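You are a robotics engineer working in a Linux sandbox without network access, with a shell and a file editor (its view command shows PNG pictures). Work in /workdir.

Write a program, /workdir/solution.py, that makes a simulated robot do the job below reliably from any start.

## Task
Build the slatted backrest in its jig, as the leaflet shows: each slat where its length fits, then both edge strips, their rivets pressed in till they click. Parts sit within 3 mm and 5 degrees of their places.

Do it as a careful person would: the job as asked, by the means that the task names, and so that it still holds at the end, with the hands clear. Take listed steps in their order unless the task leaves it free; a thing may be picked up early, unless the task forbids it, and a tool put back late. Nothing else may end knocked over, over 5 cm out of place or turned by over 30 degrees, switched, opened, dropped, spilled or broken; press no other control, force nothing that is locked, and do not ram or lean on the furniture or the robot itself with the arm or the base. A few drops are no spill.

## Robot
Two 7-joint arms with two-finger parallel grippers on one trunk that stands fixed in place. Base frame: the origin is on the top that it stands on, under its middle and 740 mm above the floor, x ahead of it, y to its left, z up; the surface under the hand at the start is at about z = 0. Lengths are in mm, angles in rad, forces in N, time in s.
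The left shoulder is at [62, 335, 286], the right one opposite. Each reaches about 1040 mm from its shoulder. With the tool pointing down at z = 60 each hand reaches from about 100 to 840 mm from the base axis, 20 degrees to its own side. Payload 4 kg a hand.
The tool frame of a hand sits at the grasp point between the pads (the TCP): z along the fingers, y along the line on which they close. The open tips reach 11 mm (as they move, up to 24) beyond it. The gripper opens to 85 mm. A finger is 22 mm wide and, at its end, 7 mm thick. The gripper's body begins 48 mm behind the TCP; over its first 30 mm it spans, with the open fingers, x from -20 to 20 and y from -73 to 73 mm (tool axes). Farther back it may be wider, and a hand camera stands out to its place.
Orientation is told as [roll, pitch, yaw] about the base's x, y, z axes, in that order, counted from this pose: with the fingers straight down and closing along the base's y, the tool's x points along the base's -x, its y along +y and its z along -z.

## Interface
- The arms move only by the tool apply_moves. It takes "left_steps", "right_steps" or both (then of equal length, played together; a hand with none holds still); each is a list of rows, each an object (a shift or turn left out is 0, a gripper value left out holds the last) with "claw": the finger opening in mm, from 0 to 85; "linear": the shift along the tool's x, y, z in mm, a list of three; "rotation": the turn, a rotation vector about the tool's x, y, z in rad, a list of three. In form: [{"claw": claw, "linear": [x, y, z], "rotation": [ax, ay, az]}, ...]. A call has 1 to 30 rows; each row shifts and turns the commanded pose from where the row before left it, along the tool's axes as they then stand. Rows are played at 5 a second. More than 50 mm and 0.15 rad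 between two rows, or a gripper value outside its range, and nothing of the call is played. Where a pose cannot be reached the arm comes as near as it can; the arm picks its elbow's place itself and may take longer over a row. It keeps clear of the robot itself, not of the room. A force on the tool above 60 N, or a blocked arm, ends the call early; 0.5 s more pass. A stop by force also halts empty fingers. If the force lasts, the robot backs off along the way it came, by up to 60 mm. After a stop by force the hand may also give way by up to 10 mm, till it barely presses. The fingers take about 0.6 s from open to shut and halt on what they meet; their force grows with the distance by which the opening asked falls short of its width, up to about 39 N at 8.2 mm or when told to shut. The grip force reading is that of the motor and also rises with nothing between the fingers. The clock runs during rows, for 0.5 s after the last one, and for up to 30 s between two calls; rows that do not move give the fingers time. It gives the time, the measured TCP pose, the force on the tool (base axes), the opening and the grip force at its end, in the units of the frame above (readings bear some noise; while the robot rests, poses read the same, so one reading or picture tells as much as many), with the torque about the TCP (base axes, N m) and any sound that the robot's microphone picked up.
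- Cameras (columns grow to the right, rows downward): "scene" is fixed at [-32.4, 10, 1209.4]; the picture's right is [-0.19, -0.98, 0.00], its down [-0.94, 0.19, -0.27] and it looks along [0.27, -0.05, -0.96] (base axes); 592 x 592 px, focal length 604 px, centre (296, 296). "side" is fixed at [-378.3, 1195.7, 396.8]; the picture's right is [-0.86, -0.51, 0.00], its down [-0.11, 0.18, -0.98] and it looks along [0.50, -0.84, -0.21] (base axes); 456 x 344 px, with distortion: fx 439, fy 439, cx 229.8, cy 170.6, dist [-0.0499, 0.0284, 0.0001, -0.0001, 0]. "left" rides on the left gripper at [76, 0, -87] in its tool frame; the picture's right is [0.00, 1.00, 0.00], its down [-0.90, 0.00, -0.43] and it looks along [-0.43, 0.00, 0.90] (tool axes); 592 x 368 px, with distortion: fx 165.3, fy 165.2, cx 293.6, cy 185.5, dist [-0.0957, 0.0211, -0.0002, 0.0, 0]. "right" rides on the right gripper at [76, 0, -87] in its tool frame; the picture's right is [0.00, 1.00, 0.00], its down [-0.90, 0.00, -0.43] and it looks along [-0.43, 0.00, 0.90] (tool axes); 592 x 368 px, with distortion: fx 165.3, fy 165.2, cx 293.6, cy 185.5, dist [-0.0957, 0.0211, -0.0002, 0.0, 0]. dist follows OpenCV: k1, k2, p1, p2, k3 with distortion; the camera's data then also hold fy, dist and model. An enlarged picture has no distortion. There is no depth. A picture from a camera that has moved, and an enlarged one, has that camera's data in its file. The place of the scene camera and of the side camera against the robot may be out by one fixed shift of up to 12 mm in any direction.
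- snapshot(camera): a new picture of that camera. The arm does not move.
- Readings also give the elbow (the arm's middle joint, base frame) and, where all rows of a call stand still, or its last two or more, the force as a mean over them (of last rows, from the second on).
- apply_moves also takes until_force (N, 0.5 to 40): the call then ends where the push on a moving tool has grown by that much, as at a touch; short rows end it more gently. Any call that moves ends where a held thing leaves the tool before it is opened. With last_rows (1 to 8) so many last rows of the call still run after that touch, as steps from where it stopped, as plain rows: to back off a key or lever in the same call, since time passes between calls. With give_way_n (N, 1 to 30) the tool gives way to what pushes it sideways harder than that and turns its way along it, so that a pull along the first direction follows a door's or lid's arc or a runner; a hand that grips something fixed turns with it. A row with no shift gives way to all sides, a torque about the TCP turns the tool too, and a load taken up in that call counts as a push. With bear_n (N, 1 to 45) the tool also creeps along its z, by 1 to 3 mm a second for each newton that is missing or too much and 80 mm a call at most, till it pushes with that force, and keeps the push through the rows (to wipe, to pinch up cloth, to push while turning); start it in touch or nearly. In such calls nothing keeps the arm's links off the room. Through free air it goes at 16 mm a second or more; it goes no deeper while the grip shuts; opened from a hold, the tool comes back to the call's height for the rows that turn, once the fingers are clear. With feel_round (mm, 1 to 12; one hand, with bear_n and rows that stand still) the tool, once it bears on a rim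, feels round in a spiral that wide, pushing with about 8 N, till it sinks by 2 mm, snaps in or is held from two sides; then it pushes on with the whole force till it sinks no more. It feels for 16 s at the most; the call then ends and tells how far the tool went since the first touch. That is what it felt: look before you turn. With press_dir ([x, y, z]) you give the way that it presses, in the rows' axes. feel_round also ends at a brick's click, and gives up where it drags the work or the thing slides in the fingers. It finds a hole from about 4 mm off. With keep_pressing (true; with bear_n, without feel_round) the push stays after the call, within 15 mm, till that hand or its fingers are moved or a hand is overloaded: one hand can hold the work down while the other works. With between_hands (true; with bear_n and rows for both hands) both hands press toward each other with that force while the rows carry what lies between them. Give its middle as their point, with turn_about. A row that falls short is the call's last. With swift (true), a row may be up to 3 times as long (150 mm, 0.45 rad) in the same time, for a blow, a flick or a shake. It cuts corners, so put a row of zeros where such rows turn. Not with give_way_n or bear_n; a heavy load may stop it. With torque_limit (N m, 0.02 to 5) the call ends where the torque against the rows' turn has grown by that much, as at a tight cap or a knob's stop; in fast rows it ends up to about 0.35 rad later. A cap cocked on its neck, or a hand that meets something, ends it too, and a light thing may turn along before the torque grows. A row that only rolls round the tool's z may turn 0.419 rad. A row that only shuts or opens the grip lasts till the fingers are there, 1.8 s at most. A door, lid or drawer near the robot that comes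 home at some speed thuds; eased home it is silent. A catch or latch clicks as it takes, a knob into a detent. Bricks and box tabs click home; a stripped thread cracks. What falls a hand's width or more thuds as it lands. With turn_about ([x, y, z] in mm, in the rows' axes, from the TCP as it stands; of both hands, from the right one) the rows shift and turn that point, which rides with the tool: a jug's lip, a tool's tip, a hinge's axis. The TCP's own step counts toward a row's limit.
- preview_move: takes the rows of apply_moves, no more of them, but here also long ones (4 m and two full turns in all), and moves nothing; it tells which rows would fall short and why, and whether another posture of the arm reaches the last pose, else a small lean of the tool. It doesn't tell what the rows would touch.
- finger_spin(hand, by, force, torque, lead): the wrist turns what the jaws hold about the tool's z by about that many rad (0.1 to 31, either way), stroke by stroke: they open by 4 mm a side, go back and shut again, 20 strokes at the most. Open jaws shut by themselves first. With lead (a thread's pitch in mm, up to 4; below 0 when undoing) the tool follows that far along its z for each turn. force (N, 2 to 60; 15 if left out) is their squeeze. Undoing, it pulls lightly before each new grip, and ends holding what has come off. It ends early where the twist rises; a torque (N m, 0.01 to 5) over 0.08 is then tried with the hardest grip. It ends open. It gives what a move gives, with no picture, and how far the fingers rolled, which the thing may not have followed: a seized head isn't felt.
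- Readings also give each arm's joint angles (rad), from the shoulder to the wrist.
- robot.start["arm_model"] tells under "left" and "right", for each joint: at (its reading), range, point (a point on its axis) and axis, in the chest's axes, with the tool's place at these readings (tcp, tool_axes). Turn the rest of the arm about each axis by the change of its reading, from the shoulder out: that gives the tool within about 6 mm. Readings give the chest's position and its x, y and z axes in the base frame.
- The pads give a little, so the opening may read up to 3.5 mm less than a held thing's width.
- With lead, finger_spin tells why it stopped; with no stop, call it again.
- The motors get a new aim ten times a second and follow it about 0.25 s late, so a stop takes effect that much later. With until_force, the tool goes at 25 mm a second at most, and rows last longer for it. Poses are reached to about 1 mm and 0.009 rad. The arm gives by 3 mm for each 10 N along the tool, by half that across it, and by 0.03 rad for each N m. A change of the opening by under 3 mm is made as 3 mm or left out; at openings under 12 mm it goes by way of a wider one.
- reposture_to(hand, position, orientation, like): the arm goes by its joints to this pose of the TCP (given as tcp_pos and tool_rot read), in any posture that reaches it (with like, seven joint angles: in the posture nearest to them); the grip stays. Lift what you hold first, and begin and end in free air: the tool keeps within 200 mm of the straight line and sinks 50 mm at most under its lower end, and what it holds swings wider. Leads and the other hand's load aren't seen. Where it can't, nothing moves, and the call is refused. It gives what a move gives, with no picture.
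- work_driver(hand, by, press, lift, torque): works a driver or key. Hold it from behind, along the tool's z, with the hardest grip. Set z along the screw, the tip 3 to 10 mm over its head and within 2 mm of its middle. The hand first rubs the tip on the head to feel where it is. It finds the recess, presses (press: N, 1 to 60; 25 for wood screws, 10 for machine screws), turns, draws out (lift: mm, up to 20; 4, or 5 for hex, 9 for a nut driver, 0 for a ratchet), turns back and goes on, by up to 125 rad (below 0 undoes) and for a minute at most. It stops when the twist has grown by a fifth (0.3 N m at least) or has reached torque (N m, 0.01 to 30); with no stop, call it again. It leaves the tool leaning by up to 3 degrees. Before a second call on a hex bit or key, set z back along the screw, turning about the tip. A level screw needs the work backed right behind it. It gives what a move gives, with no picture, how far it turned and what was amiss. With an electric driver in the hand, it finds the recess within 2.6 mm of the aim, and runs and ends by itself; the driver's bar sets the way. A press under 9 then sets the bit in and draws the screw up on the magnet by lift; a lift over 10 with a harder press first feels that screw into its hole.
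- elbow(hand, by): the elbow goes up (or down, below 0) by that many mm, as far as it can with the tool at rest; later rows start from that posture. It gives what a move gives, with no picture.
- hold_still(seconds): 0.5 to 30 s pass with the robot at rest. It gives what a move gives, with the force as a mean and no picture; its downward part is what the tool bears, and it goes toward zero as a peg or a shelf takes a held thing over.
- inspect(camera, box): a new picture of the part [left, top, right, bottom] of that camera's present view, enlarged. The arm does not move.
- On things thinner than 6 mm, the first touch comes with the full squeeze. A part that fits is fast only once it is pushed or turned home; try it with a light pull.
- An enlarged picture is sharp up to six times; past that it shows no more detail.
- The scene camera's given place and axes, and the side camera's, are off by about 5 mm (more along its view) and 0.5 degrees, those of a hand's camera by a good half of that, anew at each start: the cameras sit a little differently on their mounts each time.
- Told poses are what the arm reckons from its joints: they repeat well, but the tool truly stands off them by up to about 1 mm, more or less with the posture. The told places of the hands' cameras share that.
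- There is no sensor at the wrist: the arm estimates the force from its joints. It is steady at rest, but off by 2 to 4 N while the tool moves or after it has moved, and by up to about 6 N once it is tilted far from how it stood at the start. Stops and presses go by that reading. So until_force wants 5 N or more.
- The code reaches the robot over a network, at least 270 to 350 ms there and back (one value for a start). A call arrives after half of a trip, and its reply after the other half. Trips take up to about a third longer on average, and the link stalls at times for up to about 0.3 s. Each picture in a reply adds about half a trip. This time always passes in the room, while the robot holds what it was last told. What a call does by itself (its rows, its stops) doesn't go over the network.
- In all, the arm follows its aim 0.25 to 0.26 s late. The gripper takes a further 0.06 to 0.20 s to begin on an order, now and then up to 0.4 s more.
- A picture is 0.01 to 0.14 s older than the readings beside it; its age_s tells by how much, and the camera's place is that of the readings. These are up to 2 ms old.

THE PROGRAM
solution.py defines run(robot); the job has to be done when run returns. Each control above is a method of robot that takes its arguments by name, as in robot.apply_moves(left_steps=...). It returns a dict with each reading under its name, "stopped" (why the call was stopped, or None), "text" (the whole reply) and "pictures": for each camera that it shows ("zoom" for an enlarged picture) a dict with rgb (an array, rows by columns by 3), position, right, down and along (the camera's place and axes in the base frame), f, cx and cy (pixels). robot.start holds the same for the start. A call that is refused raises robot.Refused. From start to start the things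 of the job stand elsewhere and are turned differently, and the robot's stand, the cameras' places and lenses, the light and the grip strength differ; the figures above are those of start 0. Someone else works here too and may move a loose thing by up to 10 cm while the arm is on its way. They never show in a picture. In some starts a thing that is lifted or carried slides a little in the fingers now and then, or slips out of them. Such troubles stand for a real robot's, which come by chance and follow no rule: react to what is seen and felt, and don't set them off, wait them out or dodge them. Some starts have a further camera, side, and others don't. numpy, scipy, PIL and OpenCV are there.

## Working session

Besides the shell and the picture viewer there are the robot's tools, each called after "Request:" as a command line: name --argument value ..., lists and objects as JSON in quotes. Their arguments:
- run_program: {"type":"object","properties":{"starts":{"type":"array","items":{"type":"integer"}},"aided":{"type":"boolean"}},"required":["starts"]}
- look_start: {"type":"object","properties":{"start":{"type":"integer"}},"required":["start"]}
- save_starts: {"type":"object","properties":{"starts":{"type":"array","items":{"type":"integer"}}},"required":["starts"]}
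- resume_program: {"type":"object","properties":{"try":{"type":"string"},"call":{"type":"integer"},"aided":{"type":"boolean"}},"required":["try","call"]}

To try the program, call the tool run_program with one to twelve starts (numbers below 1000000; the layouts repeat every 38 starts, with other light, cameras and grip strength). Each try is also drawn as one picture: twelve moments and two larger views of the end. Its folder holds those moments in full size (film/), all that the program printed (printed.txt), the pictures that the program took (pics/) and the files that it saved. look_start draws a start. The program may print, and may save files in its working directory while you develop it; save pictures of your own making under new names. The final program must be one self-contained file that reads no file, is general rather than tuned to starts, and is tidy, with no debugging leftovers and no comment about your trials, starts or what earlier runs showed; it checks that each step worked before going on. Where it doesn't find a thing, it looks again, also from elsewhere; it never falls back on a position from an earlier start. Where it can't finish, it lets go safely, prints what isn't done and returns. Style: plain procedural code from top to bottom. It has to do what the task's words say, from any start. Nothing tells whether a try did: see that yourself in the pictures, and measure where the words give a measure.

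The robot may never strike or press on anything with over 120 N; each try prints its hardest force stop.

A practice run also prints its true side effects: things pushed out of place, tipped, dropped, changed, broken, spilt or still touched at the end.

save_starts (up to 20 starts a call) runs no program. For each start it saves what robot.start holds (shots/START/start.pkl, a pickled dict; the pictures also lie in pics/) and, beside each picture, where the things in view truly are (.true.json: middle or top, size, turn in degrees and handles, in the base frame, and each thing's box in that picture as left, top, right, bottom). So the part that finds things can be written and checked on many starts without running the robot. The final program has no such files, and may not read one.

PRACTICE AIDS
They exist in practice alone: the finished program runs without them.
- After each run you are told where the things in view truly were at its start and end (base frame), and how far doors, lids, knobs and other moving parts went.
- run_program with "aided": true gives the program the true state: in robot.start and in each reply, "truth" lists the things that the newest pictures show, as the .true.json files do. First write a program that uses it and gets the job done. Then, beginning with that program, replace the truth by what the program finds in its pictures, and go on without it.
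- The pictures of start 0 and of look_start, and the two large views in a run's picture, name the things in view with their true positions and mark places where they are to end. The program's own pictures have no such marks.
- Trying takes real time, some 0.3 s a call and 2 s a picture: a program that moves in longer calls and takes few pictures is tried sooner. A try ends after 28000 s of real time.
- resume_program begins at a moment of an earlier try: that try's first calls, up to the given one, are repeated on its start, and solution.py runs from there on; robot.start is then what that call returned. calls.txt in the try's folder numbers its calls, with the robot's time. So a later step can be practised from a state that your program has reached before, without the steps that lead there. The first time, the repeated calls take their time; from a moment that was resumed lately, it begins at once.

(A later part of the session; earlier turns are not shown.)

View /workdir/view/m0.png

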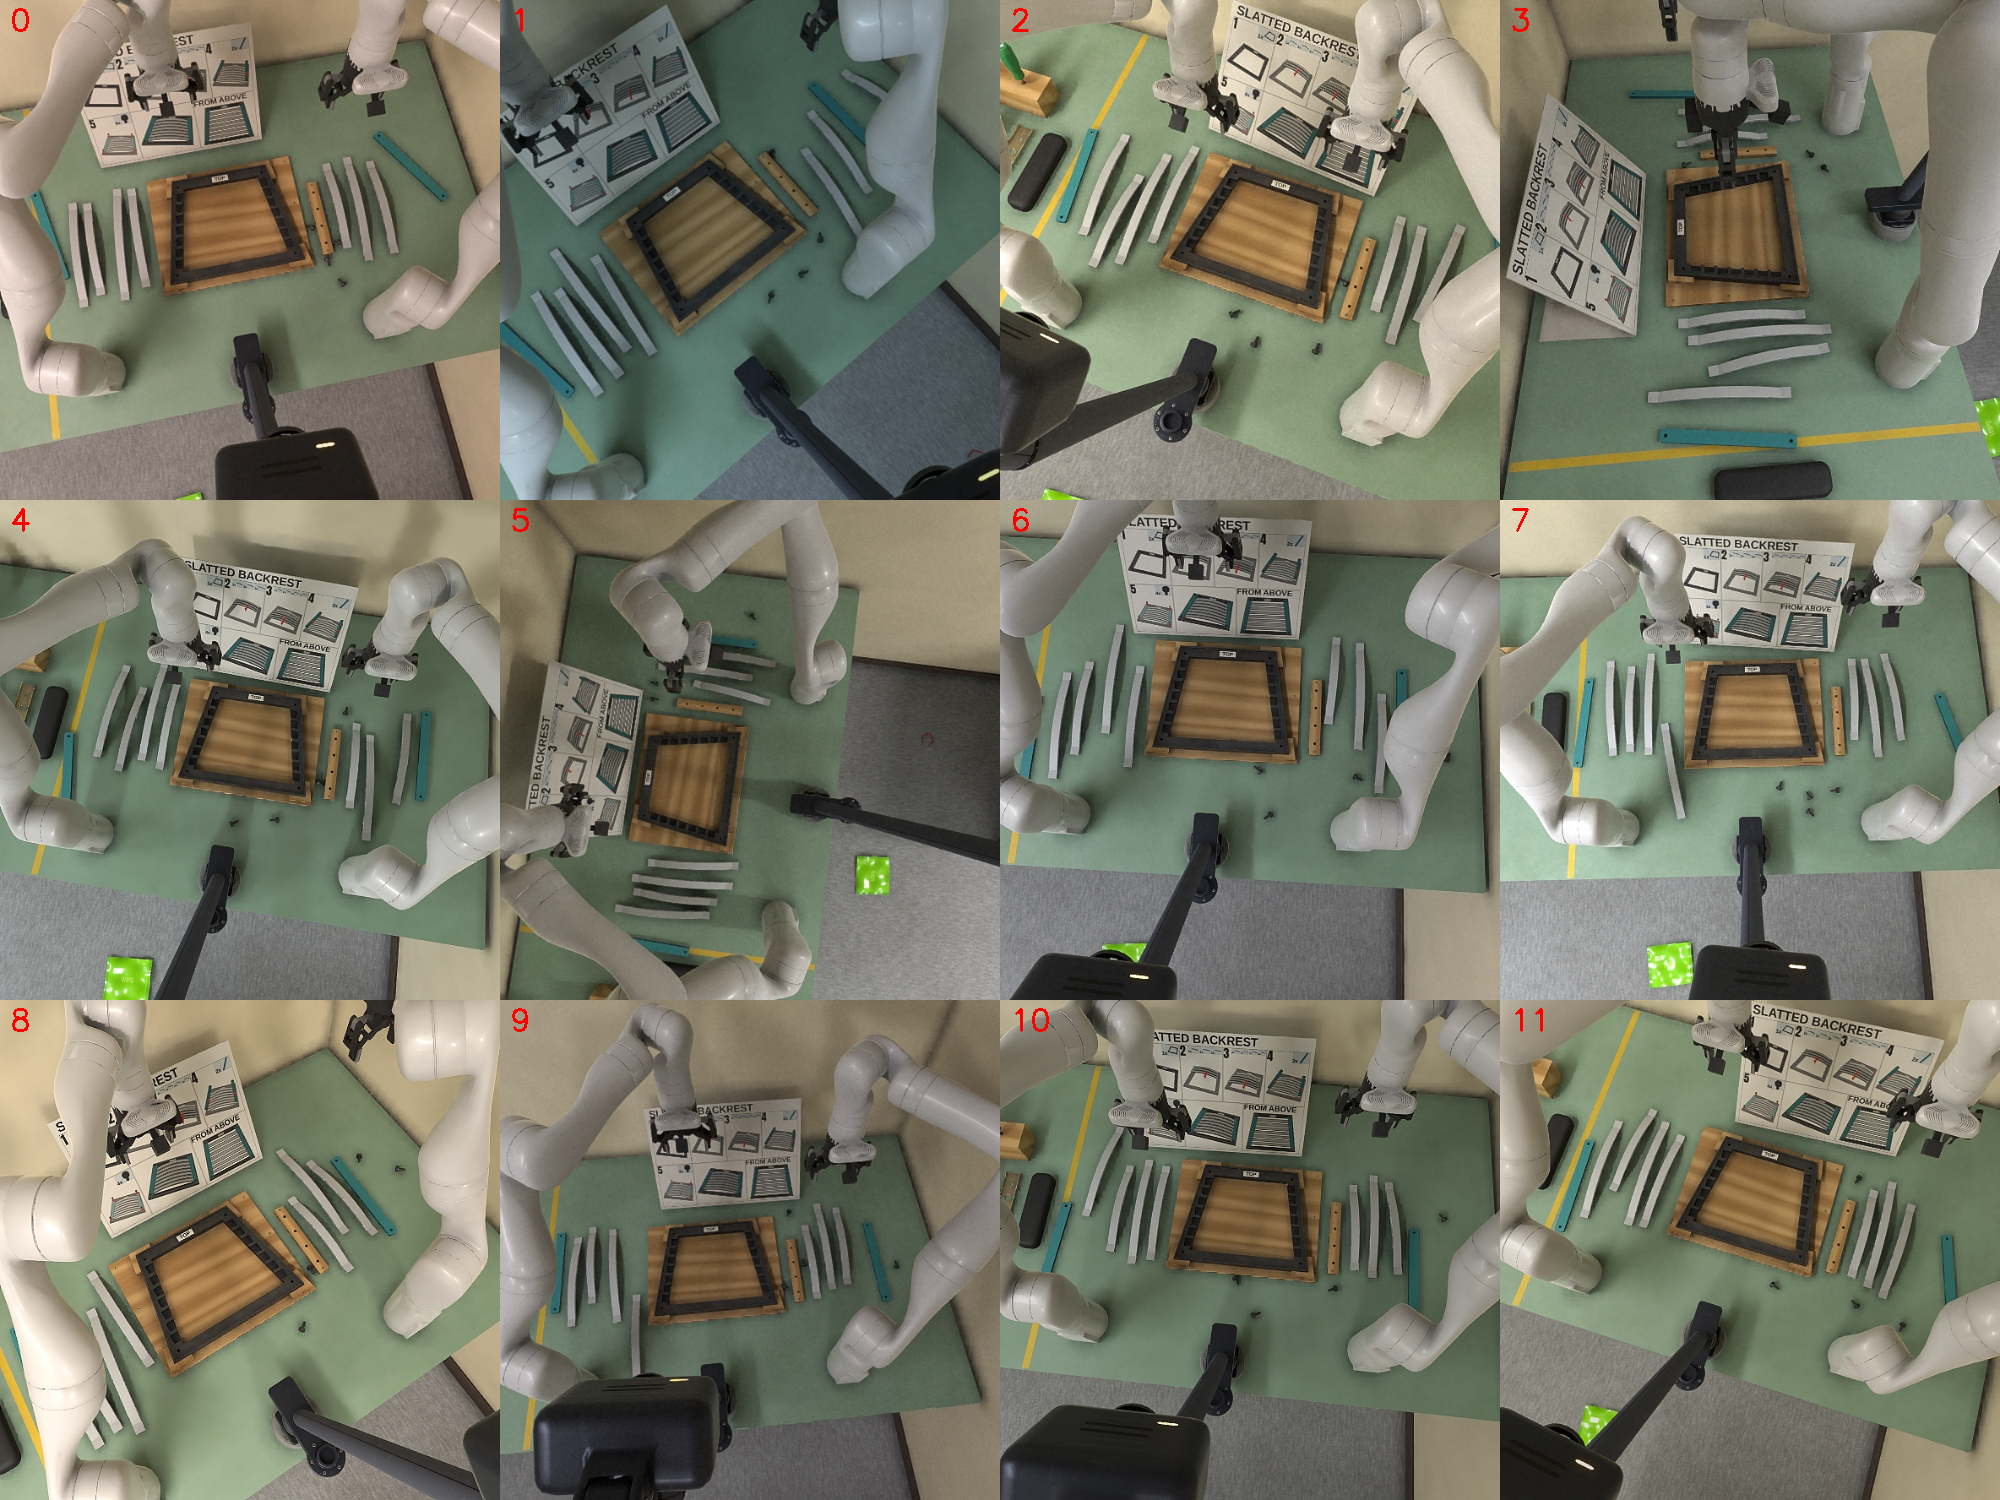

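View /workdir/view/m1.png

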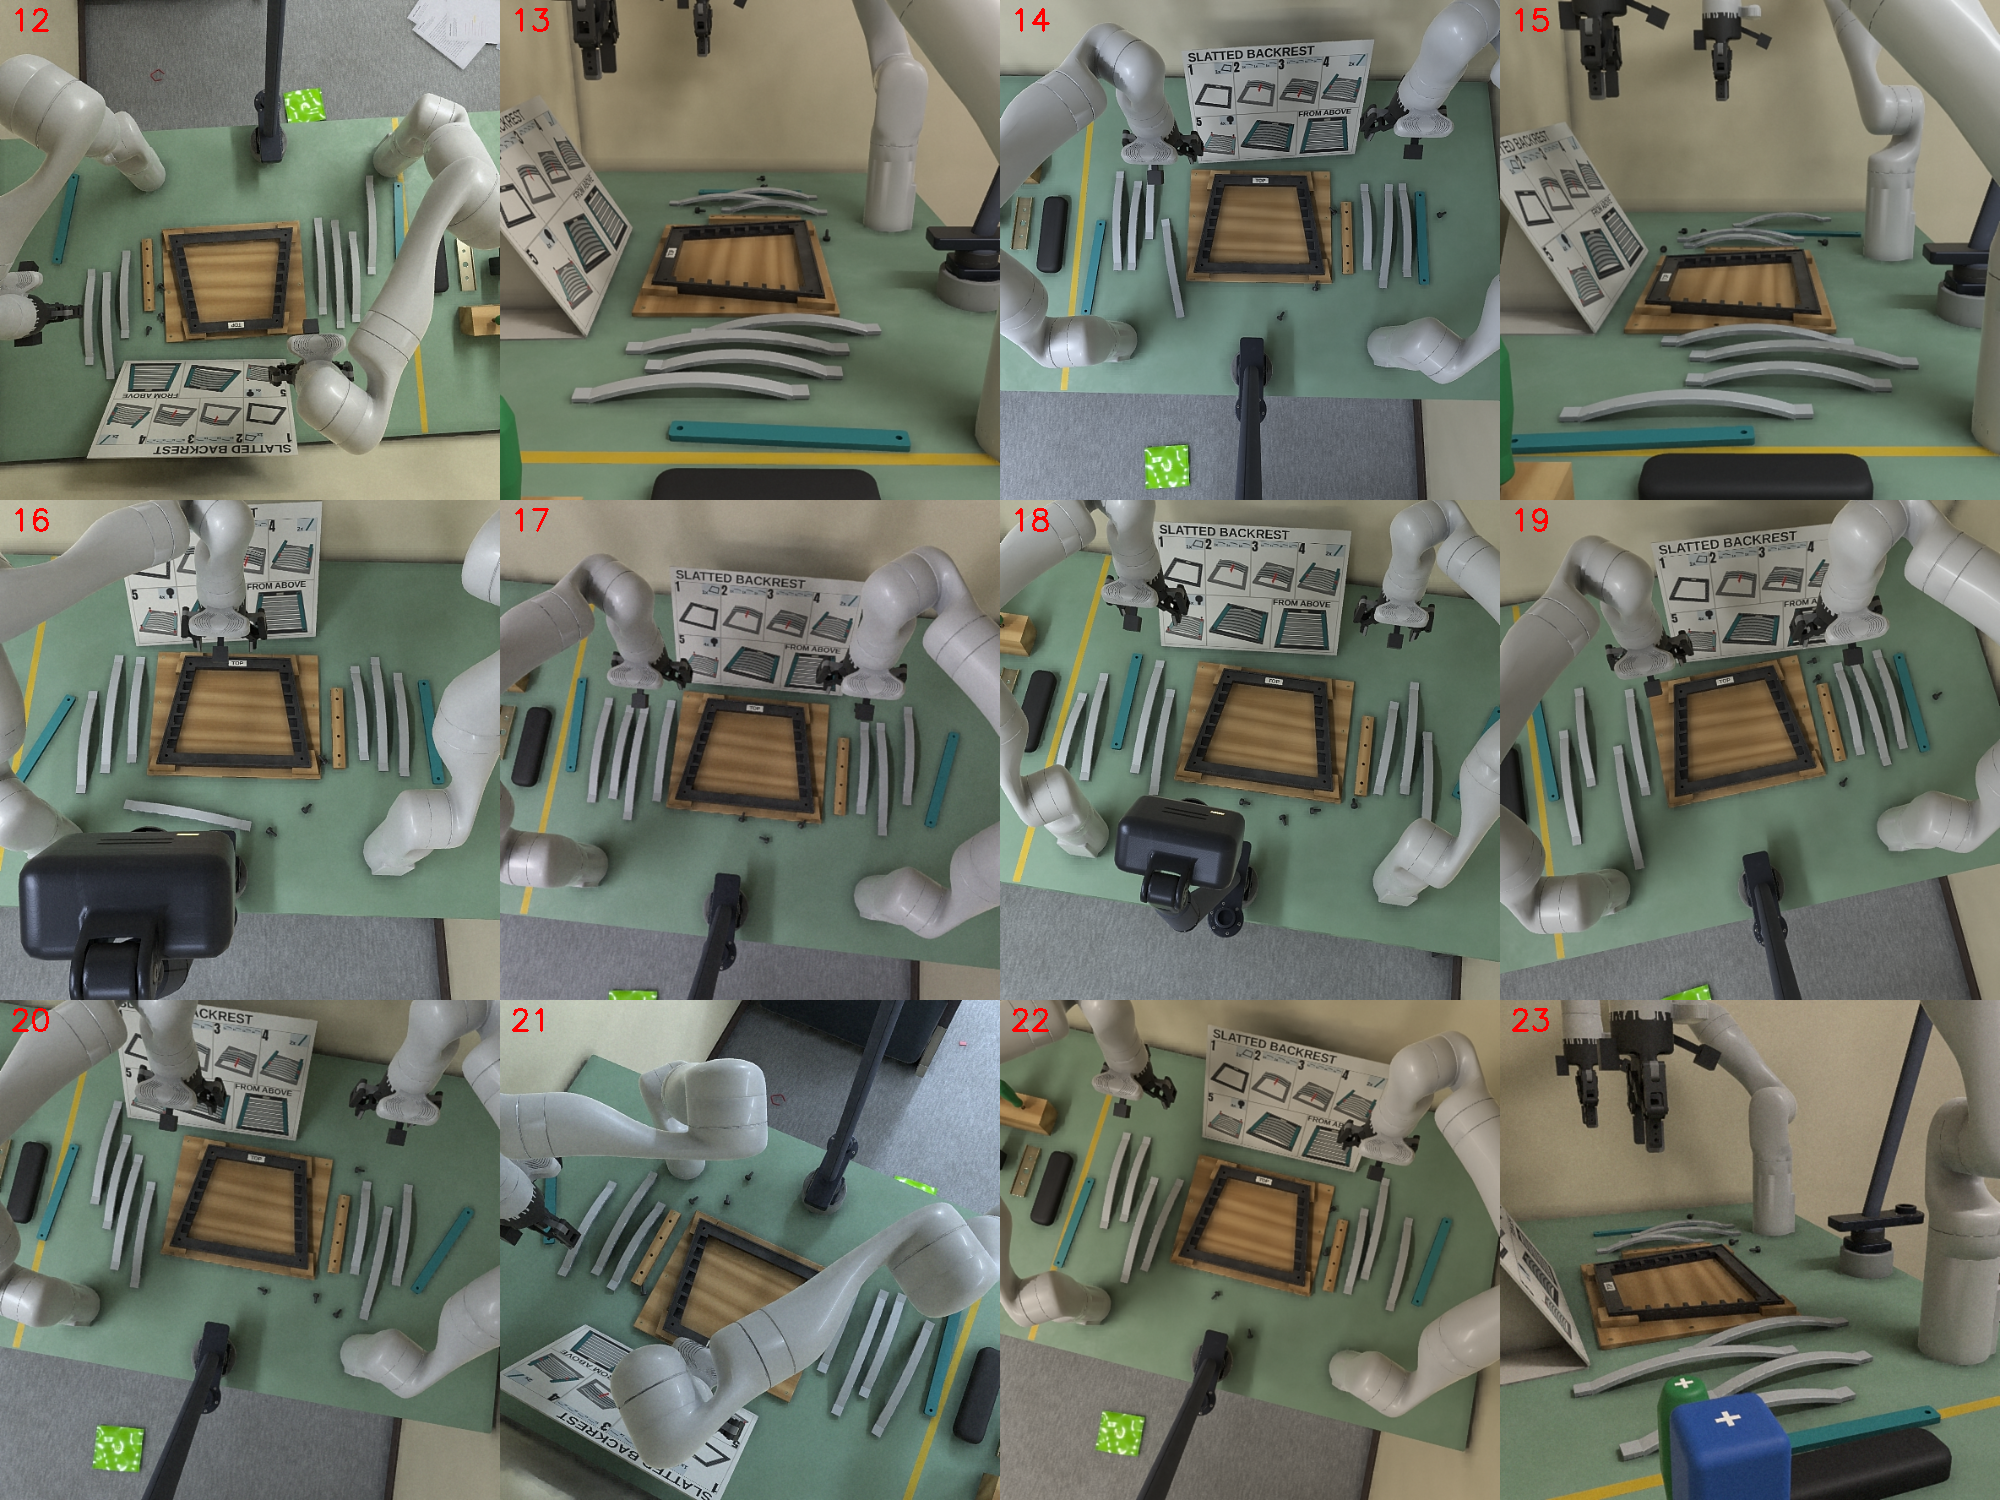

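View /workdir/view/m2.png

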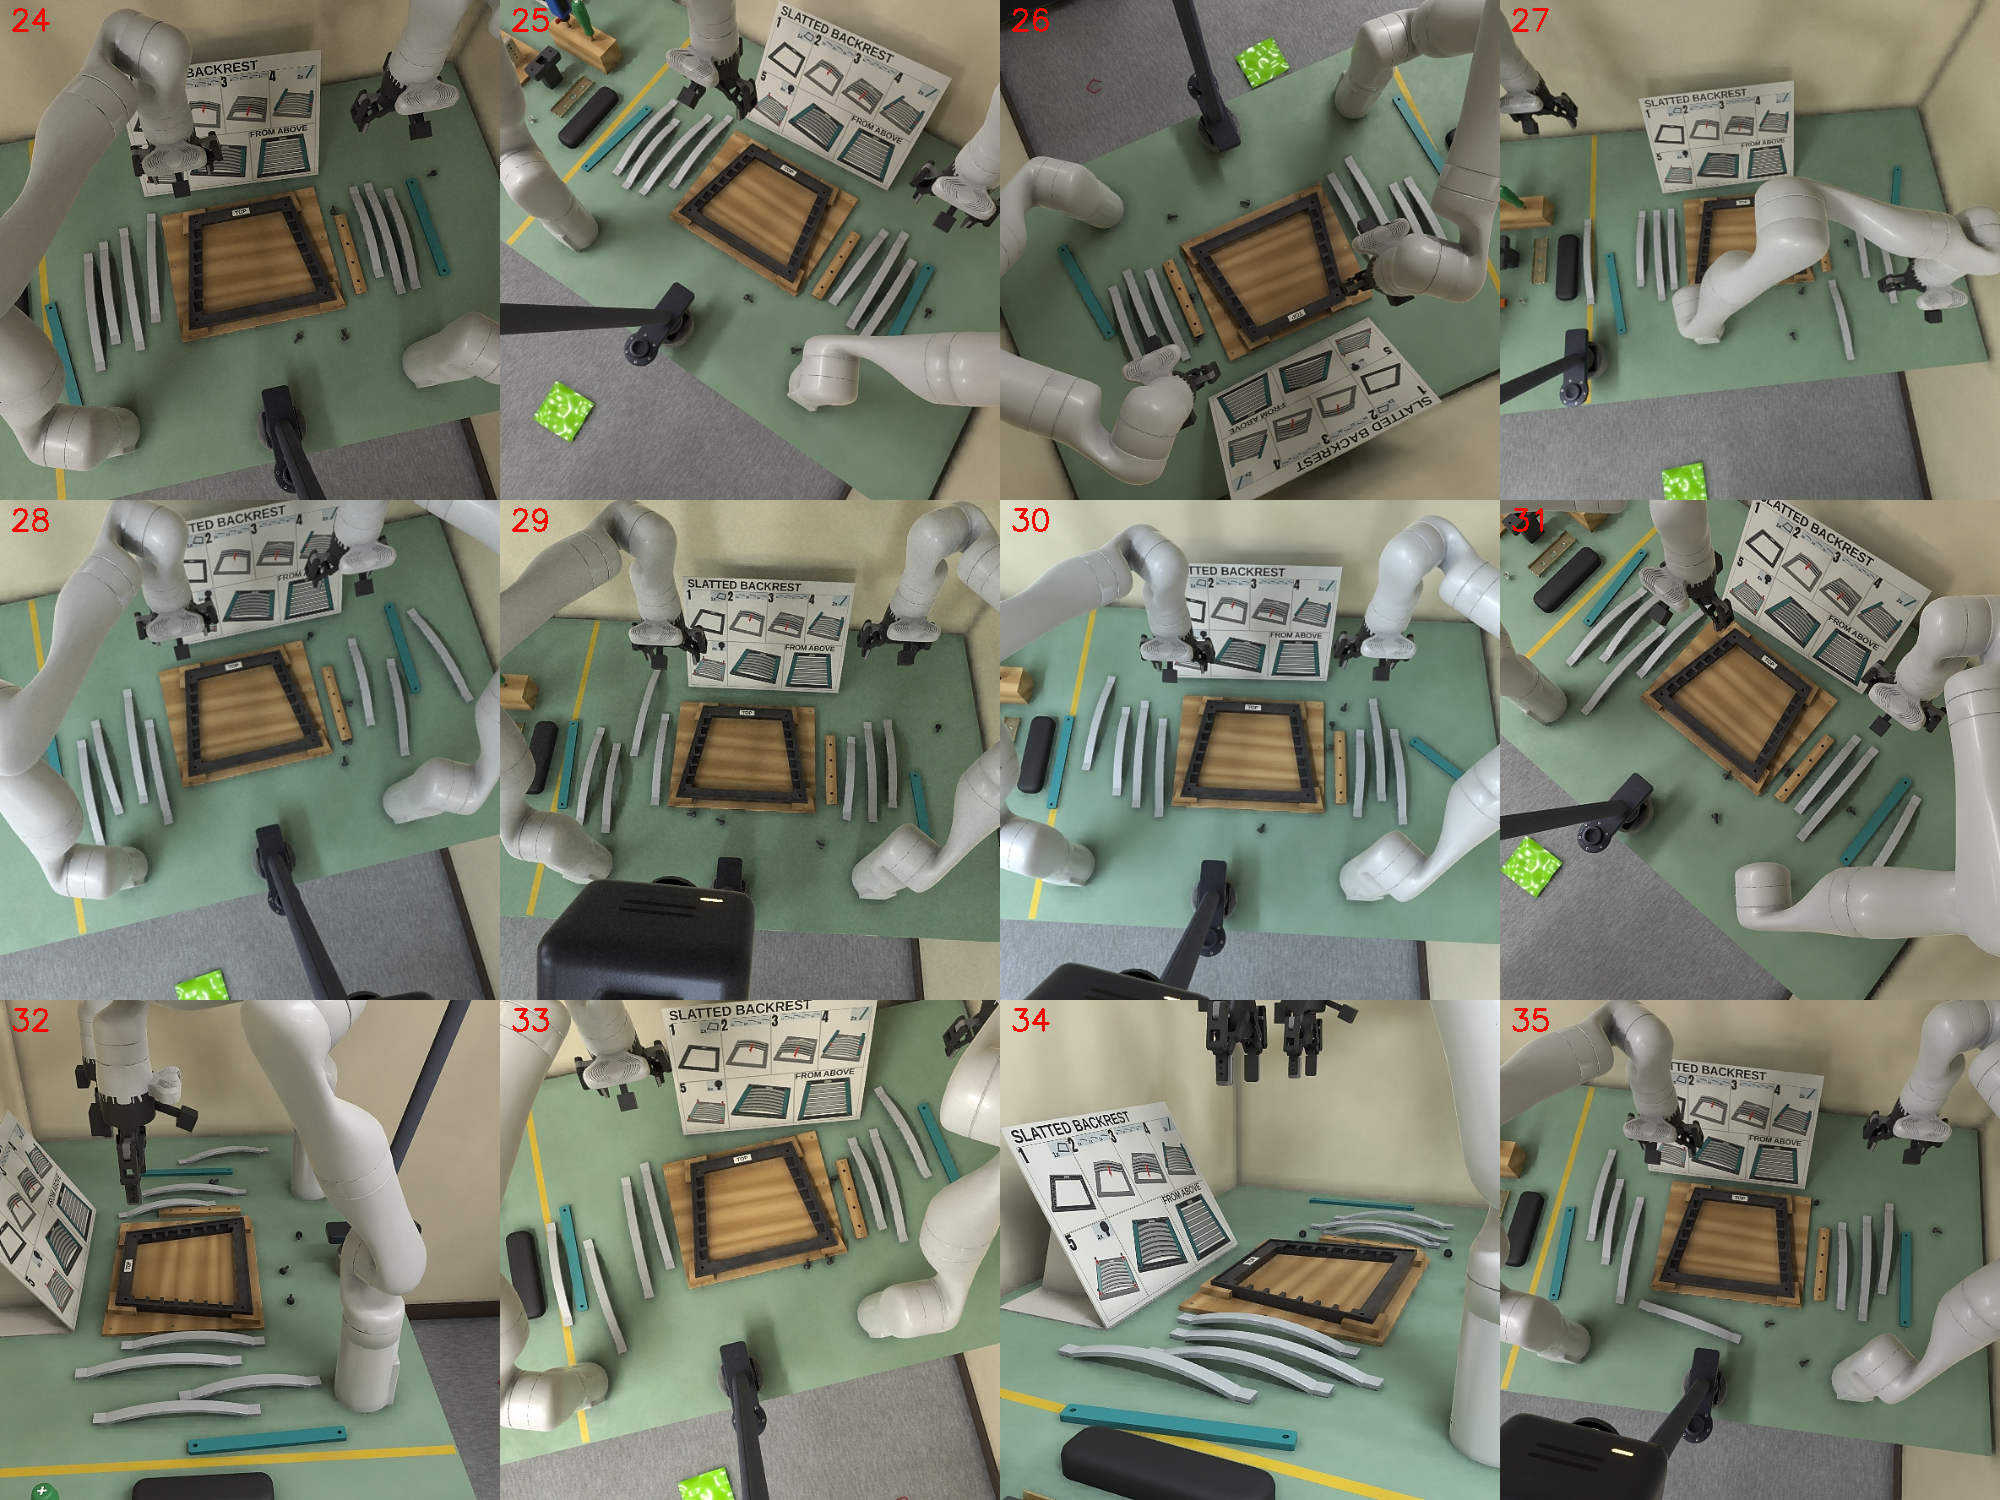

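```bash
cd /workdir; python3 - <<'E'
import json,pickle,glob
import numpy as np
for s in range(38):
    th={}
    for f in glob.glob(f'/workdir/shots/{s}/pics/*.true.json'):
        for x in json.load(open(f))['things']:
            th[(x['name'],tuple(x['centre']))]=x
    t=list(th.values())
    d=pickle.load(open(f'/workdir/shots/{s}/start.pkl','rb'))
    F=lambda n:' '.join('(%d,%d,%d|%d%s)'%(*x['centre'],x['yaw'],(',t%d'%x['tilt'] if x['tilt'] else '')) for x in t if n in x['name'])
    print(s,'L',np.round(d['left_tcp_pos']).astype(int),'R',np.round(d['right_tcp_pos']).astype(int),'fr',F('frame'),'leaf',F('leaflet'))
    print('   riv',F('rivet'),' strip',F('strip'))
E
```

```text
0 L [540  62 303] R [ 457 -294  327] fr (361,-15,19|-90) leaf (668,67,133|-90)
   riv (161,-254,8|143,t93) (261,-265,6|45,t78) (313,-213,6|-47,t72) (217,-235,6|130,t73)  strip (419,425,4|-78) (423,-502,4|121)
1 L [543   6 355] R [ 450 -531  263] fr (361,-115,19|-90) leaf (655,-111,133|-90)
   riv (412,-364,8|-93,t93) (149,-136,8|-129,t93) (146,-230,8|151,t93) (185,-313,8|-148,t93)  strip (377,340,4|101) (376,-561,4|-90)
2 L [438 141 250] R [ 433 -155  297] fr (361,-15,19|-90) leaf (648,-20,133|-96)
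   riv (169,-21,8|-151,t93) (127,-82,8|-115,t93) (156,-203,8|-114,t93) (313,-214,6|-91,t73)  strip (353,435,4|-81) (439,-534,4|107)
3 L [368  81 339] R [ 453 -299  336] fr (361,-15,19|-90) leaf (662,16,133|-91)
   riv (234,-537,8|143,t93) (124,-170,8|-136,t93) (154,-224,8|-163,t93) (461,-214,8|-53,t93)  strip (398,439,4|-97) (490,-471,4|85)
4 L [440 132 255] R [ 474 -265  260] fr (361,-15,19|-90) leaf (635,-4,133|-92)
   riv (140,-11,8|-165,t93) (275,-214,6|-84,t73) (162,-110,8|-150,t93) (482,-260,8|-117,t93)  strip (187,435,4|102) (392,-473,4|-91)
5 L [538  77 312] R [ 366 -280  325] fr (361,-15,19|-90) leaf (629,-54,133|-90)
   riv (240,-522,8|-122,t93) (502,-289,8|-122,t93) (481,-491,8|28,t93) (493,-243,8|-67,t93)  strip (421,452,4|-92) (341,-440,4|-90)
6 L [543  22 312] R [ 532 -530  256] fr (361,-15,19|-90) leaf (626,20,133|-89)
   riv (82,-136,8|-125,t93) (192,-106,8|160,t93) (186,-346,8|-11,t93) (249,-563,8|-135,t93)  strip (221,451,4|-91) (345,-452,4|-91)
7 L [438 138 284] R [ 476 -263  337] fr (361,-15,19|-90) leaf (645,-42,133|-95)
   riv (132,-152,8|137,t93) (87,-154,8|114,t93) (160,-79,8|-131,t93) (143,-221,8|-14,t93)  strip (345,442,4|85) (282,-549,4|105)
8 L [544  -7 294] R [ 480 -478  347] fr (361,-15,19|-90) leaf (665,-79,133|-90)
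   riv (437,-492,8|31,t93) (156,-125,8|-163,t93) (253,-216,8|-97,t93) (357,-559,8|-25,t93)  strip (366,412,4|-94) (349,-437,4|-91)
9 L [543  13 311] R [ 437 -323  298] fr (361,-15,19|-90) leaf (664,-81,133|-91)
   riv (318,-527,8|-107,t93) (351,-268,8|-107,t93) (282,-204,10|-92,t111) (516,-248,8|-100,t93)  strip (395,421,4|-89) (338,-475,4|-90)
10 L [426 174 267] R [ 481 -253  292] fr (361,-15,19|-90) leaf (641,70,133|-88)
   riv (198,-242,8|-137,t93) (414,-510,8|-67,t93) (118,-63,8|-172,t93) (196,-8,8|-41,t93)  strip (234,454,4|-93) (252,-438,4|-90)
11 L [535  93 284] R [ 460 -289  349] fr (361,-15,19|-90) leaf (657,-103,133|-86)
   riv (161,-433,8|-82,t93) (165,-122,8|140,t93) (182,-315,8|169,t93) (485,-243,8|-90,t93)  strip (262,429,4|-87) (294,-520,4|106)
12 L [543  22 329] R [ 412 -473  281] fr (361,-115,19|-90) leaf (658,-206,133|-93)
   riv (367,-305,10|-87,t109) (446,-309,8|-92,t93) (396,-590,8|18,t93) (478,-346,8|-125,t93)  strip (245,337,4|86) (166,-556,4|77)
13 L [543 -12 338] R [ 445 -545  328] fr (361,-115,19|-90) leaf (664,-75,133|-88)
   riv (194,-235,12|179,t180) (315,-653,8|146,t93) (305,-580,8|-15,t93) (449,-392,8|-91,t93)  strip (300,327,4|-93) (341,-540,4|-90)
14 L [426 173 279] R [ 471 -272  301] fr (361,-15,19|-90) leaf (642,-50,133|-85)
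   riv (401,-204,10|-126,t111) (203,-159,10|-165,t107) (397,-489,8|43,t93) (128,-72,8|-142,t93)  strip (244,408,4|-94) (336,-434,4|-91)
15 L [542 -44 331] R [ 388 -381  315] fr (361,-115,19|-90) leaf (642,-137,133|-91)
   riv (513,-345,8|-19,t93) (181,-405,8|-153,t93) (490,-500,8|-54,t93) (437,-494,8|29,t93)  strip (450,341,4|-86) (208,-495,4|84)
16 L [376  -1 268] R [ 479 -520  349] fr (361,-15,19|-90) leaf (641,22,133|-85)
   riv (147,-170,8|-154,t93) (93,-98,8|-18,t93) (254,-204,10|-100,t110) (171,-397,8|-133,t93)  strip (279,405,4|67) (331,-444,4|-87)
17 L [426 174 257] R [ 415 -200  335] fr (361,-15,19|-90) leaf (634,-21,133|-90)
   riv (511,-268,8|-94,t93) (162,-69,8|-178,t93) (206,-155,10|168,t109) (207,-14,11|-172,t113)  strip (396,425,4|-85) (350,-482,4|-104)
18 L [409 211 350] R [ 490 -235  267] fr (361,-15,19|-90) leaf (654,66,133|-85)
   riv (182,6,8|156,t93) (155,-82,8|98,t93) (187,-147,8|174,t93) (217,-228,6|107,t73)  strip (386,316,4|-89) (379,-492,4|69)
19 L [447 109 276] R [ 412 -203  337] fr (361,-15,19|-90) leaf (628,-127,133|-95)
   riv (487,-230,8|-11,t93) (441,-231,8|15,t93) (343,-505,8|-175,t93) (187,-236,8|-158,t93)  strip (404,429,4|93) (341,-440,4|-90)
20 L [446 113 332] R [ 485 -245  330] fr (361,-15,19|-90) leaf (634,110,133|-88)
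   riv (166,-83,8|179,t93) (495,-268,8|17,t93) (144,-265,8|-142,t93) (169,-209,8|-71,t93)  strip (317,443,4|-96) (335,-490,4|-116)
21 L [543 -16 328] R [ 400 -368  321] fr (311,-65,19|-90) leaf (603,-138,133|-91)
   riv (108,-197,8|-53,t93) (29,-176,8|-86,t93) (381,-268,8|-38,t93) (141,-267,8|-98,t93)  strip (238,378,4|-85) (272,-579,4|121)
22 L [518 266 250] R [ 497 -220  287] fr (361,-15,19|-90) leaf (658,-34,133|-90)
   riv (156,34,8|-103,t93) (86,-73,8|132,t93) (335,-215,8|-110,t93) (445,-206,10|-104,t105)  strip (254,439,4|-93) (376,-486,4|80)
23 L [430 163 281] R [ 464 -284  274] fr (361,-15,19|-90) leaf (641,13,133|-85)
   riv (316,-217,8|-87,t93) (210,-519,8|-24,t93) (181,-250,8|-53,t93) (160,-178,8|-105,t93)  strip (307,453,4|-92) (341,-435,4|-89)
24 L [451  89 315] R [ 463 -283  333] fr (361,-15,19|-90) leaf (651,-16,133|-94)
   riv (443,-230,6|-45,t73) (166,-77,8|-120,t93) (484,-486,8|-148,t93) (154,-177,8|-104,t93)  strip (234,424,4|-81) (360,-435,4|-89)
25 L [365  92 340] R [ 413 -352  306] fr (361,-15,19|-90) leaf (662,-36,133|-88)
   riv (159,-336,8|20,t93) (344,-473,8|-72,t93) (146,-112,8|150,t93) (108,-266,8|-156,t93)  strip (321,419,4|-96) (330,-430,4|-88)
26 L [441 129 265] R [ 474 -266  279] fr (361,-15,19|-90) leaf (656,-67,133|-88)
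   riv (434,-245,8|-150,t93) (143,-187,8|-179,t93) (183,-16,8|134,t93) (341,-221,8|-124,t93)  strip (216,442,4|96) (223,-445,4|96)
27 L [543 -13 314] R [  64 -802  264] fr  leaf 
   riv (136,-609,8|-141,t93) (266,-765,8|-61,t93) (8,-565,8|87,t93)  strip (186,-69,4|-81) (391,-943,4|-106)
28 L [452  83 302] R [ 488 -240  319] fr (361,-15,19|-90) leaf (661,-108,133|-91)
   riv (186,-222,8|100,t93) (228,-240,6|116,t73) (324,-268,8|-43,t93) (515,-221,8|31,t93)  strip (346,457,4|-89) (434,-442,4|-90)
29 L [439 136 316] R [ 484 -317  299] fr (361,-15,19|-90) leaf (659,-56,133|-90)
   riv (192,108,8|-160,t93) (179,37,8|168,t93) (134,-209,8|155,t93) (463,-531,8|-88,t93)  strip (314,443,4|-85) (211,-464,4|-86)
30 L [451  88 256] R [ 457 -293  288] fr (361,-65,19|-90) leaf (666,-47,133|-89)
   riv (498,-305,8|-132,t93) (167,-100,8|-137,t93) (379,-262,6|101,t73) (441,-271,8|-77,t93)  strip (313,409,4|-90) (336,-569,4|-40)
31 L [368  76 321] R [ 450 -306  308] fr (361,-15,19|-90) leaf (642,-17,133|-86)
   riv (110,-158,8|128,t93) (205,-114,10|173,t109) (296,-213,8|-54,t93) (321,-385,8|15,t93)  strip (391,417,4|-83) (341,-440,4|-90)
32 L [410 208 347] R [ 504 -203  254] fr (361,-15,19|-90) leaf (665,-52,133|-88)
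   riv (153,90,8|153,t93) (295,-377,8|-44,t93) (155,-5,8|121,t93) (112,-122,8|-170,t93)  strip (226,423,4|-87) (369,-435,4|89)
33 L [540  62 336] R [ 492 -555  303] fr (361,-115,19|-90) leaf (639,-216,133|-98)
   riv (206,-203,10|-160,t110) (418,-677,8|28,t93) (204,-252,10|169,t108) (379,-310,8|47,t93)  strip (341,310,4|-90) (395,-581,4|-83)
34 L [452  84 329] R [ 477 -259  321] fr (361,-15,19|-90) leaf (658,62,133|-90)
   riv (186,-239,8|-158,t93) (467,-250,8|-5,t93) (355,-218,8|-111,t93)  strip (361,440,4|101) (429,-558,4|-85)
35 L [442 126 280] R [ 479 -327  321] fr (361,-15,19|-90) leaf (630,30,133|-90)
   riv (498,-215,12|-99,t180) (457,-529,8|-1,t93) (163,-129,8|172,t93) (85,-219,8|-163,t93)  strip (279,407,4|-85) (322,-450,4|-90)
36 L [366  88 344] R [ 458 -292  324] fr (361,-15,19|-90) leaf (632,-17,133|-93)
   riv (404,-214,8|-134,t93) (346,-211,8|27,t93) (203,-366,8|170,t93) (163,-197,8|-149,t93)  strip (252,444,4|-84) (271,-522,4|102)
37 L [446 112 292] R [ 515 -321  271] fr (361,-15,19|-90) leaf (646,4,133|-91)
   riv (134,-242,8|-102,t93) (531,-490,8|-70,t93) (233,-258,8|-128,t93) (574,-261,8|-101,t93)  strip (341,410,4|-90) (216,-499,4|-123)
```

```bash
cd /workdir; python3 - <<'E'
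import json,pickle,glob
import numpy as np
for s in range(38):
    th={}
    for f in glob.glob(f'/workdir/shots/{s}/pics/*.true.json'):
        for x in json.load(open(f))['things']:
            th[(x['name'],tuple(x['centre']))]=x
    t=list(th.values())
    d=pickle.load(open(f'/workdir/shots/{s}/start.pkl','rb'))
    print(s,' '.join('(%d,%d|%d L%d)'%(*x['centre'][:2],x['yaw'],x['size'][0]) for x in sorted(t,key=lambda x:-x['centre'][1]) if 'slat' in x['name']), 'cam',np.round(d['pictures']['scene']['position']).astype(int).tolist(), int(d['pictures']['scene']['f']),'dist' in d['pictures']['scene'], 'side' in d['pictures'], int(d['pictures']['left']['f']), d['pictures']['left']['rgb'].shape[:2])
E
```

```text
0 (356,360|0 L268) (362,321|2 L239) (363,254|-3 L287) (370,209|0 L258) (356,-290|0 L229) (339,-340|-3 L277) (331,-401|0 L248) cam [-32, 10, 1209] 604 False True 165 (368, 592)
1 (353,264|-2 L268) (341,214|0 L239) (399,171|0 L287) (344,120|-6 L258) (239,-406|-10 L277) (318,-490|-7 L248) (361,-663|9 L229) cam [9, 37, 1147] 620 False True 165 (368, 592)
2 (354,364|4 L268) (280,300|-1 L239) (328,256|1 L287) (384,206|0 L258) (388,-292|-180 L229) (356,-340|0 L277) (404,-400|171 L248) cam [-118, -157, 1152] 679 False True 165 (368, 592)
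3 (409,360|-3 L268) (310,299|7 L239) (323,247|0 L287) (356,210|0 L258) (369,-288|3 L229) (300,-340|-175 L277) (357,-402|2 L248) cam [368, 636, 949] 599 False True 165 (368, 592)
4 (388,363|-5 L268) (345,301|-4 L239) (406,253|-1 L287) (376,205|0 L258) (337,-293|1 L229) (286,-337|-177 L277) (376,-419|-3 L248) cam [15, -63, 1166] 544 False True 165 (368, 592)
5 (387,356|3 L268) (356,310|0 L239) (342,266|2 L287) (318,213|5 L258) (273,-289|-8 L229) (358,-341|0 L277) (281,-391|-1 L248) cam [186, -62, 1216] 495 False True 165 (368, 592)
6 (277,384|0 L268) (323,335|-2 L239) (404,268|-1 L287) (309,205|-1 L258) (430,-280|176 L229) (394,-347|0 L277) (276,-400|-2 L248) cam [-10, -107, 1187] 591 False True 165 (368, 592)
7 (384,367|4 L268) (380,315|1 L239) (394,264|0 L287) (208,200|-169 L258) (393,-286|-2 L229) (368,-334|3 L277) (396,-393|6 L248) cam [0, -5, 1205] 551 False True 165 (368, 592)
8 (303,355|1 L268) (296,311|1 L239) (294,260|-5 L287) (387,202|4 L258) (320,-287|2 L229) (426,-338|1 L277) (373,-388|4 L248) cam [-36, 138, 1098] 615 False True 165 (368, 592)
9 (363,372|0 L268) (409,327|3 L239) (372,262|5 L287) (173,197|1 L258) (356,-290|0 L229) (402,-337|0 L277) (398,-386|-3 L248) cam [-143, -81, 1128] 515 False True 165 (368, 592)
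10 (457,372|-9 L268) (358,309|-2 L239) (356,256|1 L287) (356,210|0 L258) (367,-287|3 L229) (375,-335|0 L277) (375,-386|-174 L248) cam [-76, -68, 1114] 556 False True 165 (368, 592)
11 (324,380|1 L268) (395,321|-6 L239) (347,267|0 L287) (339,224|-3 L258) (356,-290|0 L229) (367,-331|1 L277) (339,-380|-3 L248) cam [-6, -112, 1142] 568 False True 165 (368, 592)
12 (233,260|-4 L268) (369,205|-2 L239) (358,161|-1 L287) (335,117|-1 L258) (378,-402|-3 L229) (456,-449|0 L277) (431,-496|-3 L248) cam [399, -75, 1173] 523 False True 165 (368, 592)
13 (406,256|2 L268) (348,208|-3 L239) (356,160|0 L287) (291,116|4 L258) (289,-400|177 L229) (384,-447|-2 L277) (309,-496|3 L248) cam [335, 806, 412] 693 False True 165 (368, 592)
14 (369,353|3 L268) (356,310|0 L239) (461,271|0 L287) (246,205|12 L258) (362,-290|0 L229) (340,-341|-6 L277) (356,-390|0 L248) cam [74, 0, 1098] 513 False True 165 (368, 592)
15 (398,291|1 L268) (288,222|-4 L239) (266,161|-5 L287) (323,107|-2 L258) (360,-391|1 L229) (356,-440|0 L277) (257,-603|16 L248) cam [320, 883, 349] 743 False True 165 (368, 592)
16 (286,307|1 L239) (356,260|0 L287) (367,208|1 L258) (126,78|-99 L268) (370,-289|3 L229) (371,-333|1 L277) (346,-380|0 L248) cam [-158, -53, 1130] 657 False True 165 (368, 592)
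17 (339,353|1 L268) (338,300|-1 L239) (316,260|1 L287) (353,196|0 L258) (359,-291|0 L229) (338,-336|3 L277) (402,-398|0 L248) cam [63, -61, 1145] 566 False True 165 (368, 592)
18 (268,423|179 L239) (312,376|4 L268) (356,260|0 L287) (299,214|3 L258) (359,-288|-5 L229) (392,-337|-1 L277) (285,-381|-178 L248) cam [-237, -96, 1410] 792 False True 165 (368, 592)
19 (306,382|-1 L268) (416,332|-1 L239) (234,259|1 L287) (379,214|0 L258) (356,-290|0 L229) (342,-337|3 L277) (359,-391|0 L248) cam [84, 14, 1159] 593 False True 165 (368, 592)
20 (436,349|0 L268) (367,308|0 L239) (298,269|0 L287) (251,220|3 L258) (356,-290|0 L229) (278,-337|-5 L277) (356,-390|0 L248) cam [60, -65, 1179] 592 False True 165 (368, 592)
21 (310,315|-5 L268) (265,252|0 L239) (298,214|0 L287) (246,153|1 L258) (295,-333|-1 L229) (257,-385|0 L277) (306,-456|2 L248) cam [528, 66, 1125] 612 False True 165 (368, 592)
22 (389,367|3 L268) (405,317|1 L239) (277,268|0 L287) (303,214|-6 L258) (356,-290|0 L229) (427,-327|-1 L277) (350,-405|-1 L248) cam [102, -64, 1147] 533 False True 165 (368, 592)
23 (382,398|5 L268) (301,329|7 L239) (409,270|1 L287) (285,214|4 L258) (356,-290|0 L229) (281,-331|-2 L277) (260,-391|-178 L248) cam [558, 899, 356] 683 False True 165 (368, 592)
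24 (321,348|0 L268) (356,310|0 L239) (356,260|0 L287) (394,205|-6 L258) (377,-291|0 L229) (354,-328|0 L277) (344,-368|-2 L248) cam [36, 60, 1108] 595 False True 165 (368, 592)
25 (365,358|1 L268) (332,315|3 L239) (367,259|-2 L287) (409,208|-1 L258) (358,-288|-5 L229) (356,-340|0 L277) (318,-382|-3 L248) cam [-74, -260, 1073] 555 False True 165 (368, 592)
26 (421,369|2 L268) (406,325|-1 L239) (327,262|3 L287) (332,205|2 L258) (351,-291|0 L229) (355,-339|0 L277) (363,-389|-2 L248) cam [368, -93, 1163] 576 False True 165 (368, 592)
27 (291,8|3 L268) (316,-147|-2 L239) (291,-199|-178 L287) (306,-240|0 L258) (44,-708|-176 L229) (295,-803|1 L277) (197,-868|0 L248) cam [-110, -419, 1152] 474 False True 165 (368, 592)
28 (247,384|1 L268) (303,336|5 L239) (340,260|-2 L287) (265,217|0 L258) (372,-316|-4 L229) (289,-386|172 L248) (395,-528|-165 L277) cam [17, 44, 1184] 590 False True 165 (368, 592)
29 (286,379|-2 L268) (256,320|3 L239) (485,262|174 L287) (341,205|1 L258) (312,-286|-5 L229) (334,-342|0 L277) (359,-395|-1 L248) cam [-108, -41, 1094] 538 False True 165 (368, 592)
30 (424,330|-6 L268) (349,262|2 L239) (346,212|3 L287) (312,157|4 L258) (320,-337|176 L229) (388,-386|2 L277) (317,-435|2 L248) cam [-58, -81, 1135] 559 False True 165 (368, 592)
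31 (298,359|-1 L268) (343,310|3 L239) (241,247|1 L287) (381,205|-2 L258) (356,-290|0 L229) (335,-336|-1 L277) (321,-494|-174 L248) cam [65, -290, 1174] 604 False True 165 (368, 592)
32 (367,364|1 L268) (246,317|5 L239) (401,257|3 L287) (343,202|-1 L258) (406,-255|-169 L229) (356,-327|-1 L277) (266,-516|-166 L248) cam [290, 1088, 851] 790 False True 165 (368, 592)
33 (312,347|-180 L239) (241,256|-173 L268) (356,160|0 L287) (395,106|2 L258) (359,-386|4 L229) (344,-433|-1 L277) (461,-501|13 L248) cam [77, -32, 1163] 606 False True 165 (368, 592)
34 (444,351|-3 L268) (356,310|0 L239) (332,260|-5 L287) (362,204|-2 L258) (323,-291|1 L229) (336,-333|2 L277) (325,-426|-172 L248) cam [60, 947, 375] 783 False True 165 (368, 592)
35 (450,347|1 L268) (378,301|3 L239) (309,240|2 L287) (145,63|78 L258) (335,-290|3 L229) (338,-348|0 L277) (396,-399|-3 L248) cam [-72, -94, 1131] 563 False True 165 (368, 592)
36 (302,348|0 L268) (356,310|0 L239) (351,258|1 L287) (332,206|-1 L258) (374,-283|-1 L229) (384,-327|0 L277) (430,-412|162 L248) cam [139, -158, 1520] 813 False True 165 (368, 592)
37 (275,466|1 L239) (313,354|176 L268) (297,248|0 L287) (384,203|0 L258) (356,-290|0 L229) (356,-340|0 L277) (365,-389|-1 L248) cam [192, -134, 1186] 557 False True 165 (368, 592)
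```

Request:
look_start --start 27

```text
time_s: 0.0
left_tcp_pos: [543.1, -13.4, 314.1]
left_tool_rot: [0.0, 0.0, 0.0]
left_contact_force: [0.0, 0.0, 0.0]
left_wrist_torque: [0.0, 0.0, 0.0]
left_gripper_width: 85.0
left_grasp_force: 0.2
left_joint angles: [0.611, 0.726, -0.01, 0.771, 0.005, 1.644, 2.524]
left_elbow: [291.9, 173.9, 601.1]
right_tcp_pos: [64.3, -802.0, 264.1]
right_tool_rot: [-0.001, 0.0, 0.0]
right_contact_force: [0.0, 0.0, 0.0]
right_wrist_torque: [0.0, 0.0, 0.0]
right_gripper_width: 85.0
right_grasp_force: 0.1
right_joint angles: [-1.408, 0.422, 0.234, 1.466, -0.099, 1.264, -1.489]
right_elbow: [83.1, -503.1, 669.0]
chest position: [-0.1, 0.1, 285.5]
chest axes: [[1.0, -0.0004, 0.0], [0.0004, 1.0, 0.0], [0.0, 0.0, 1.0]]
pictures: runs/003_start27/pics/000_scene.png, runs/003_start27/pics/000_right.png, runs/003_start27/pics/000_left.png, runs/003_start27/pics/000_side.png
```

View /workdir/runs/003_start27/pics/000_scene.png

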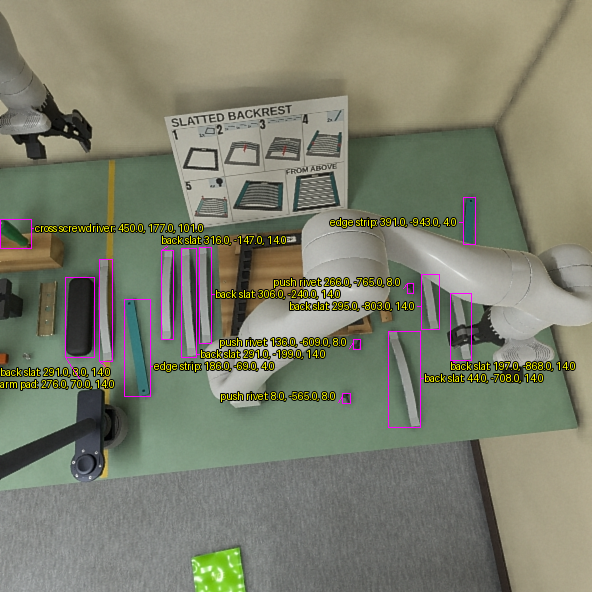

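```bash
cd /workdir; ls runs; python3 - <<'E'
import pickle, cv2, numpy as np
d=pickle.load(open('shots/34/start.pkl','rb'))
im=d['pictures']['scene']['rgb']
cv2.imwrite('view/a.png',cv2.resize(im[100:460,:],None,fx=3,fy=3,interpolation=cv2.INTER_CUBIC)[...,::-1])
E
```

```text
003_start27
```

```bash
cd /workdir; cat > dev/lib0.py <<'E'
import numpy as np, cv2, time, os, pickle
from scipy.spatial.transform import Rotation as Rot
R0 = np.diag([-1.0, 1.0, -1.0])
def rot(rpy): return Rot.from_euler('xyz', rpy).as_matrix() @ R0
S = {}
def upd(r):
    S['last'] = r
    for h in ('left','right'):
        if h+'_tcp_pos' in r:
            S[h] = (np.array(r[h+'_tcp_pos'],float), rot(r[h+'_tool_rot']))
    return r
def rows_to(p0,Ra,p1,Rb,step=45,turn=0.14,claw=None):
    rv = Rot.from_matrix(Ra.T@Rb).as_rotvec()
    n = int(max(1,np.ceil(np.linalg.norm(p1-p0)/step),np.ceil(np.linalg.norm(rv)/turn)))
    rows=[]; R=Ra
    for i in range(n):
        row={'linear':(R.T@(p1-p0)/n).tolist(),'rotation':(rv/n).tolist()}
        if claw is not None: row['claw']=claw
        rows.append(row); R=R@Rot.from_rotvec(rv/n).as_matrix()
    return rows
def go(robot,h,p,R=None,claw=None,step=45,**kw):
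    p0,Ra=S[h]
    if R is None: R=Ra
    rows=rows_to(p0,Ra,np.array(p,float),R,step=step,claw=claw)
    while rows:
        r=upd(robot.apply_moves(**{h+'_steps':rows[:30]},**kw)); rows=rows[30:]
    print(h,'go',np.round(p,1),'->',r[h+'_tcp_pos'],r[h+'_tool_rot'],'F',r[h+'_contact_force'],'w',r[h+'_gripper_width'],r['stopped'],'t',r['time_s'])
    return r
def save(name,pic):
    cv2.imwrite(name+'.png',pic['rgb'][...,::-1]); pickle.dump(pic,open(name+'.pkl','wb'))
E
cat dev/lib0.py > solution.py; cat >> solution.py <<'E'
def run(robot):
    print(os.getcwd(), os.path.exists('/workdir/dev/lib0.py'))
    upd(robot.start)
    r=go(robot,'left',[400,300,330],rot([0,0,0]))
    print(r['text']); print(r.keys()); print(r['pictures'].keys())
    r=go(robot,'right',[460,30,300],rot([0,-0.5,0]))
    z=robot.inspect(camera='right',box=[170,0,440,200]); print(z['text']); print({k:(v if k!='rgb' else v.shape) for k,v in z['pictures']['zoom'].items()}); save('leaf',z['pictures']['zoom'])
    r=go(robot,'right',[380,-15,200],rot([0,0,0]))
    z=robot.inspect(camera='right',box=[180,0,410,200]); save('frame',z['pictures']['zoom'])
    r=go(robot,'right',[300,-15,150],rot([0,0,0]))
    z=robot.inspect(camera='right',box=[150,20,300,170]); save('frame2',z['pictures']['zoom'])
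    z=robot.inspect(camera='right',box=[300,20,450,170]); save('frame3',z['pictures']['zoom'])
    r=go(robot,'right',[240,-240,120],rot([0,0,0]))
    z=robot.inspect(camera='right',box=[220,60,370,210]); save('riv',z['pictures']['zoom'])
    r=go(robot,'right',[420,-480,140],rot([0,0,0]))
    z=robot.inspect(camera='right',box=[180,20,400,220]); save('strip',z['pictures']['zoom'])
E
```

```text
(no output)
```

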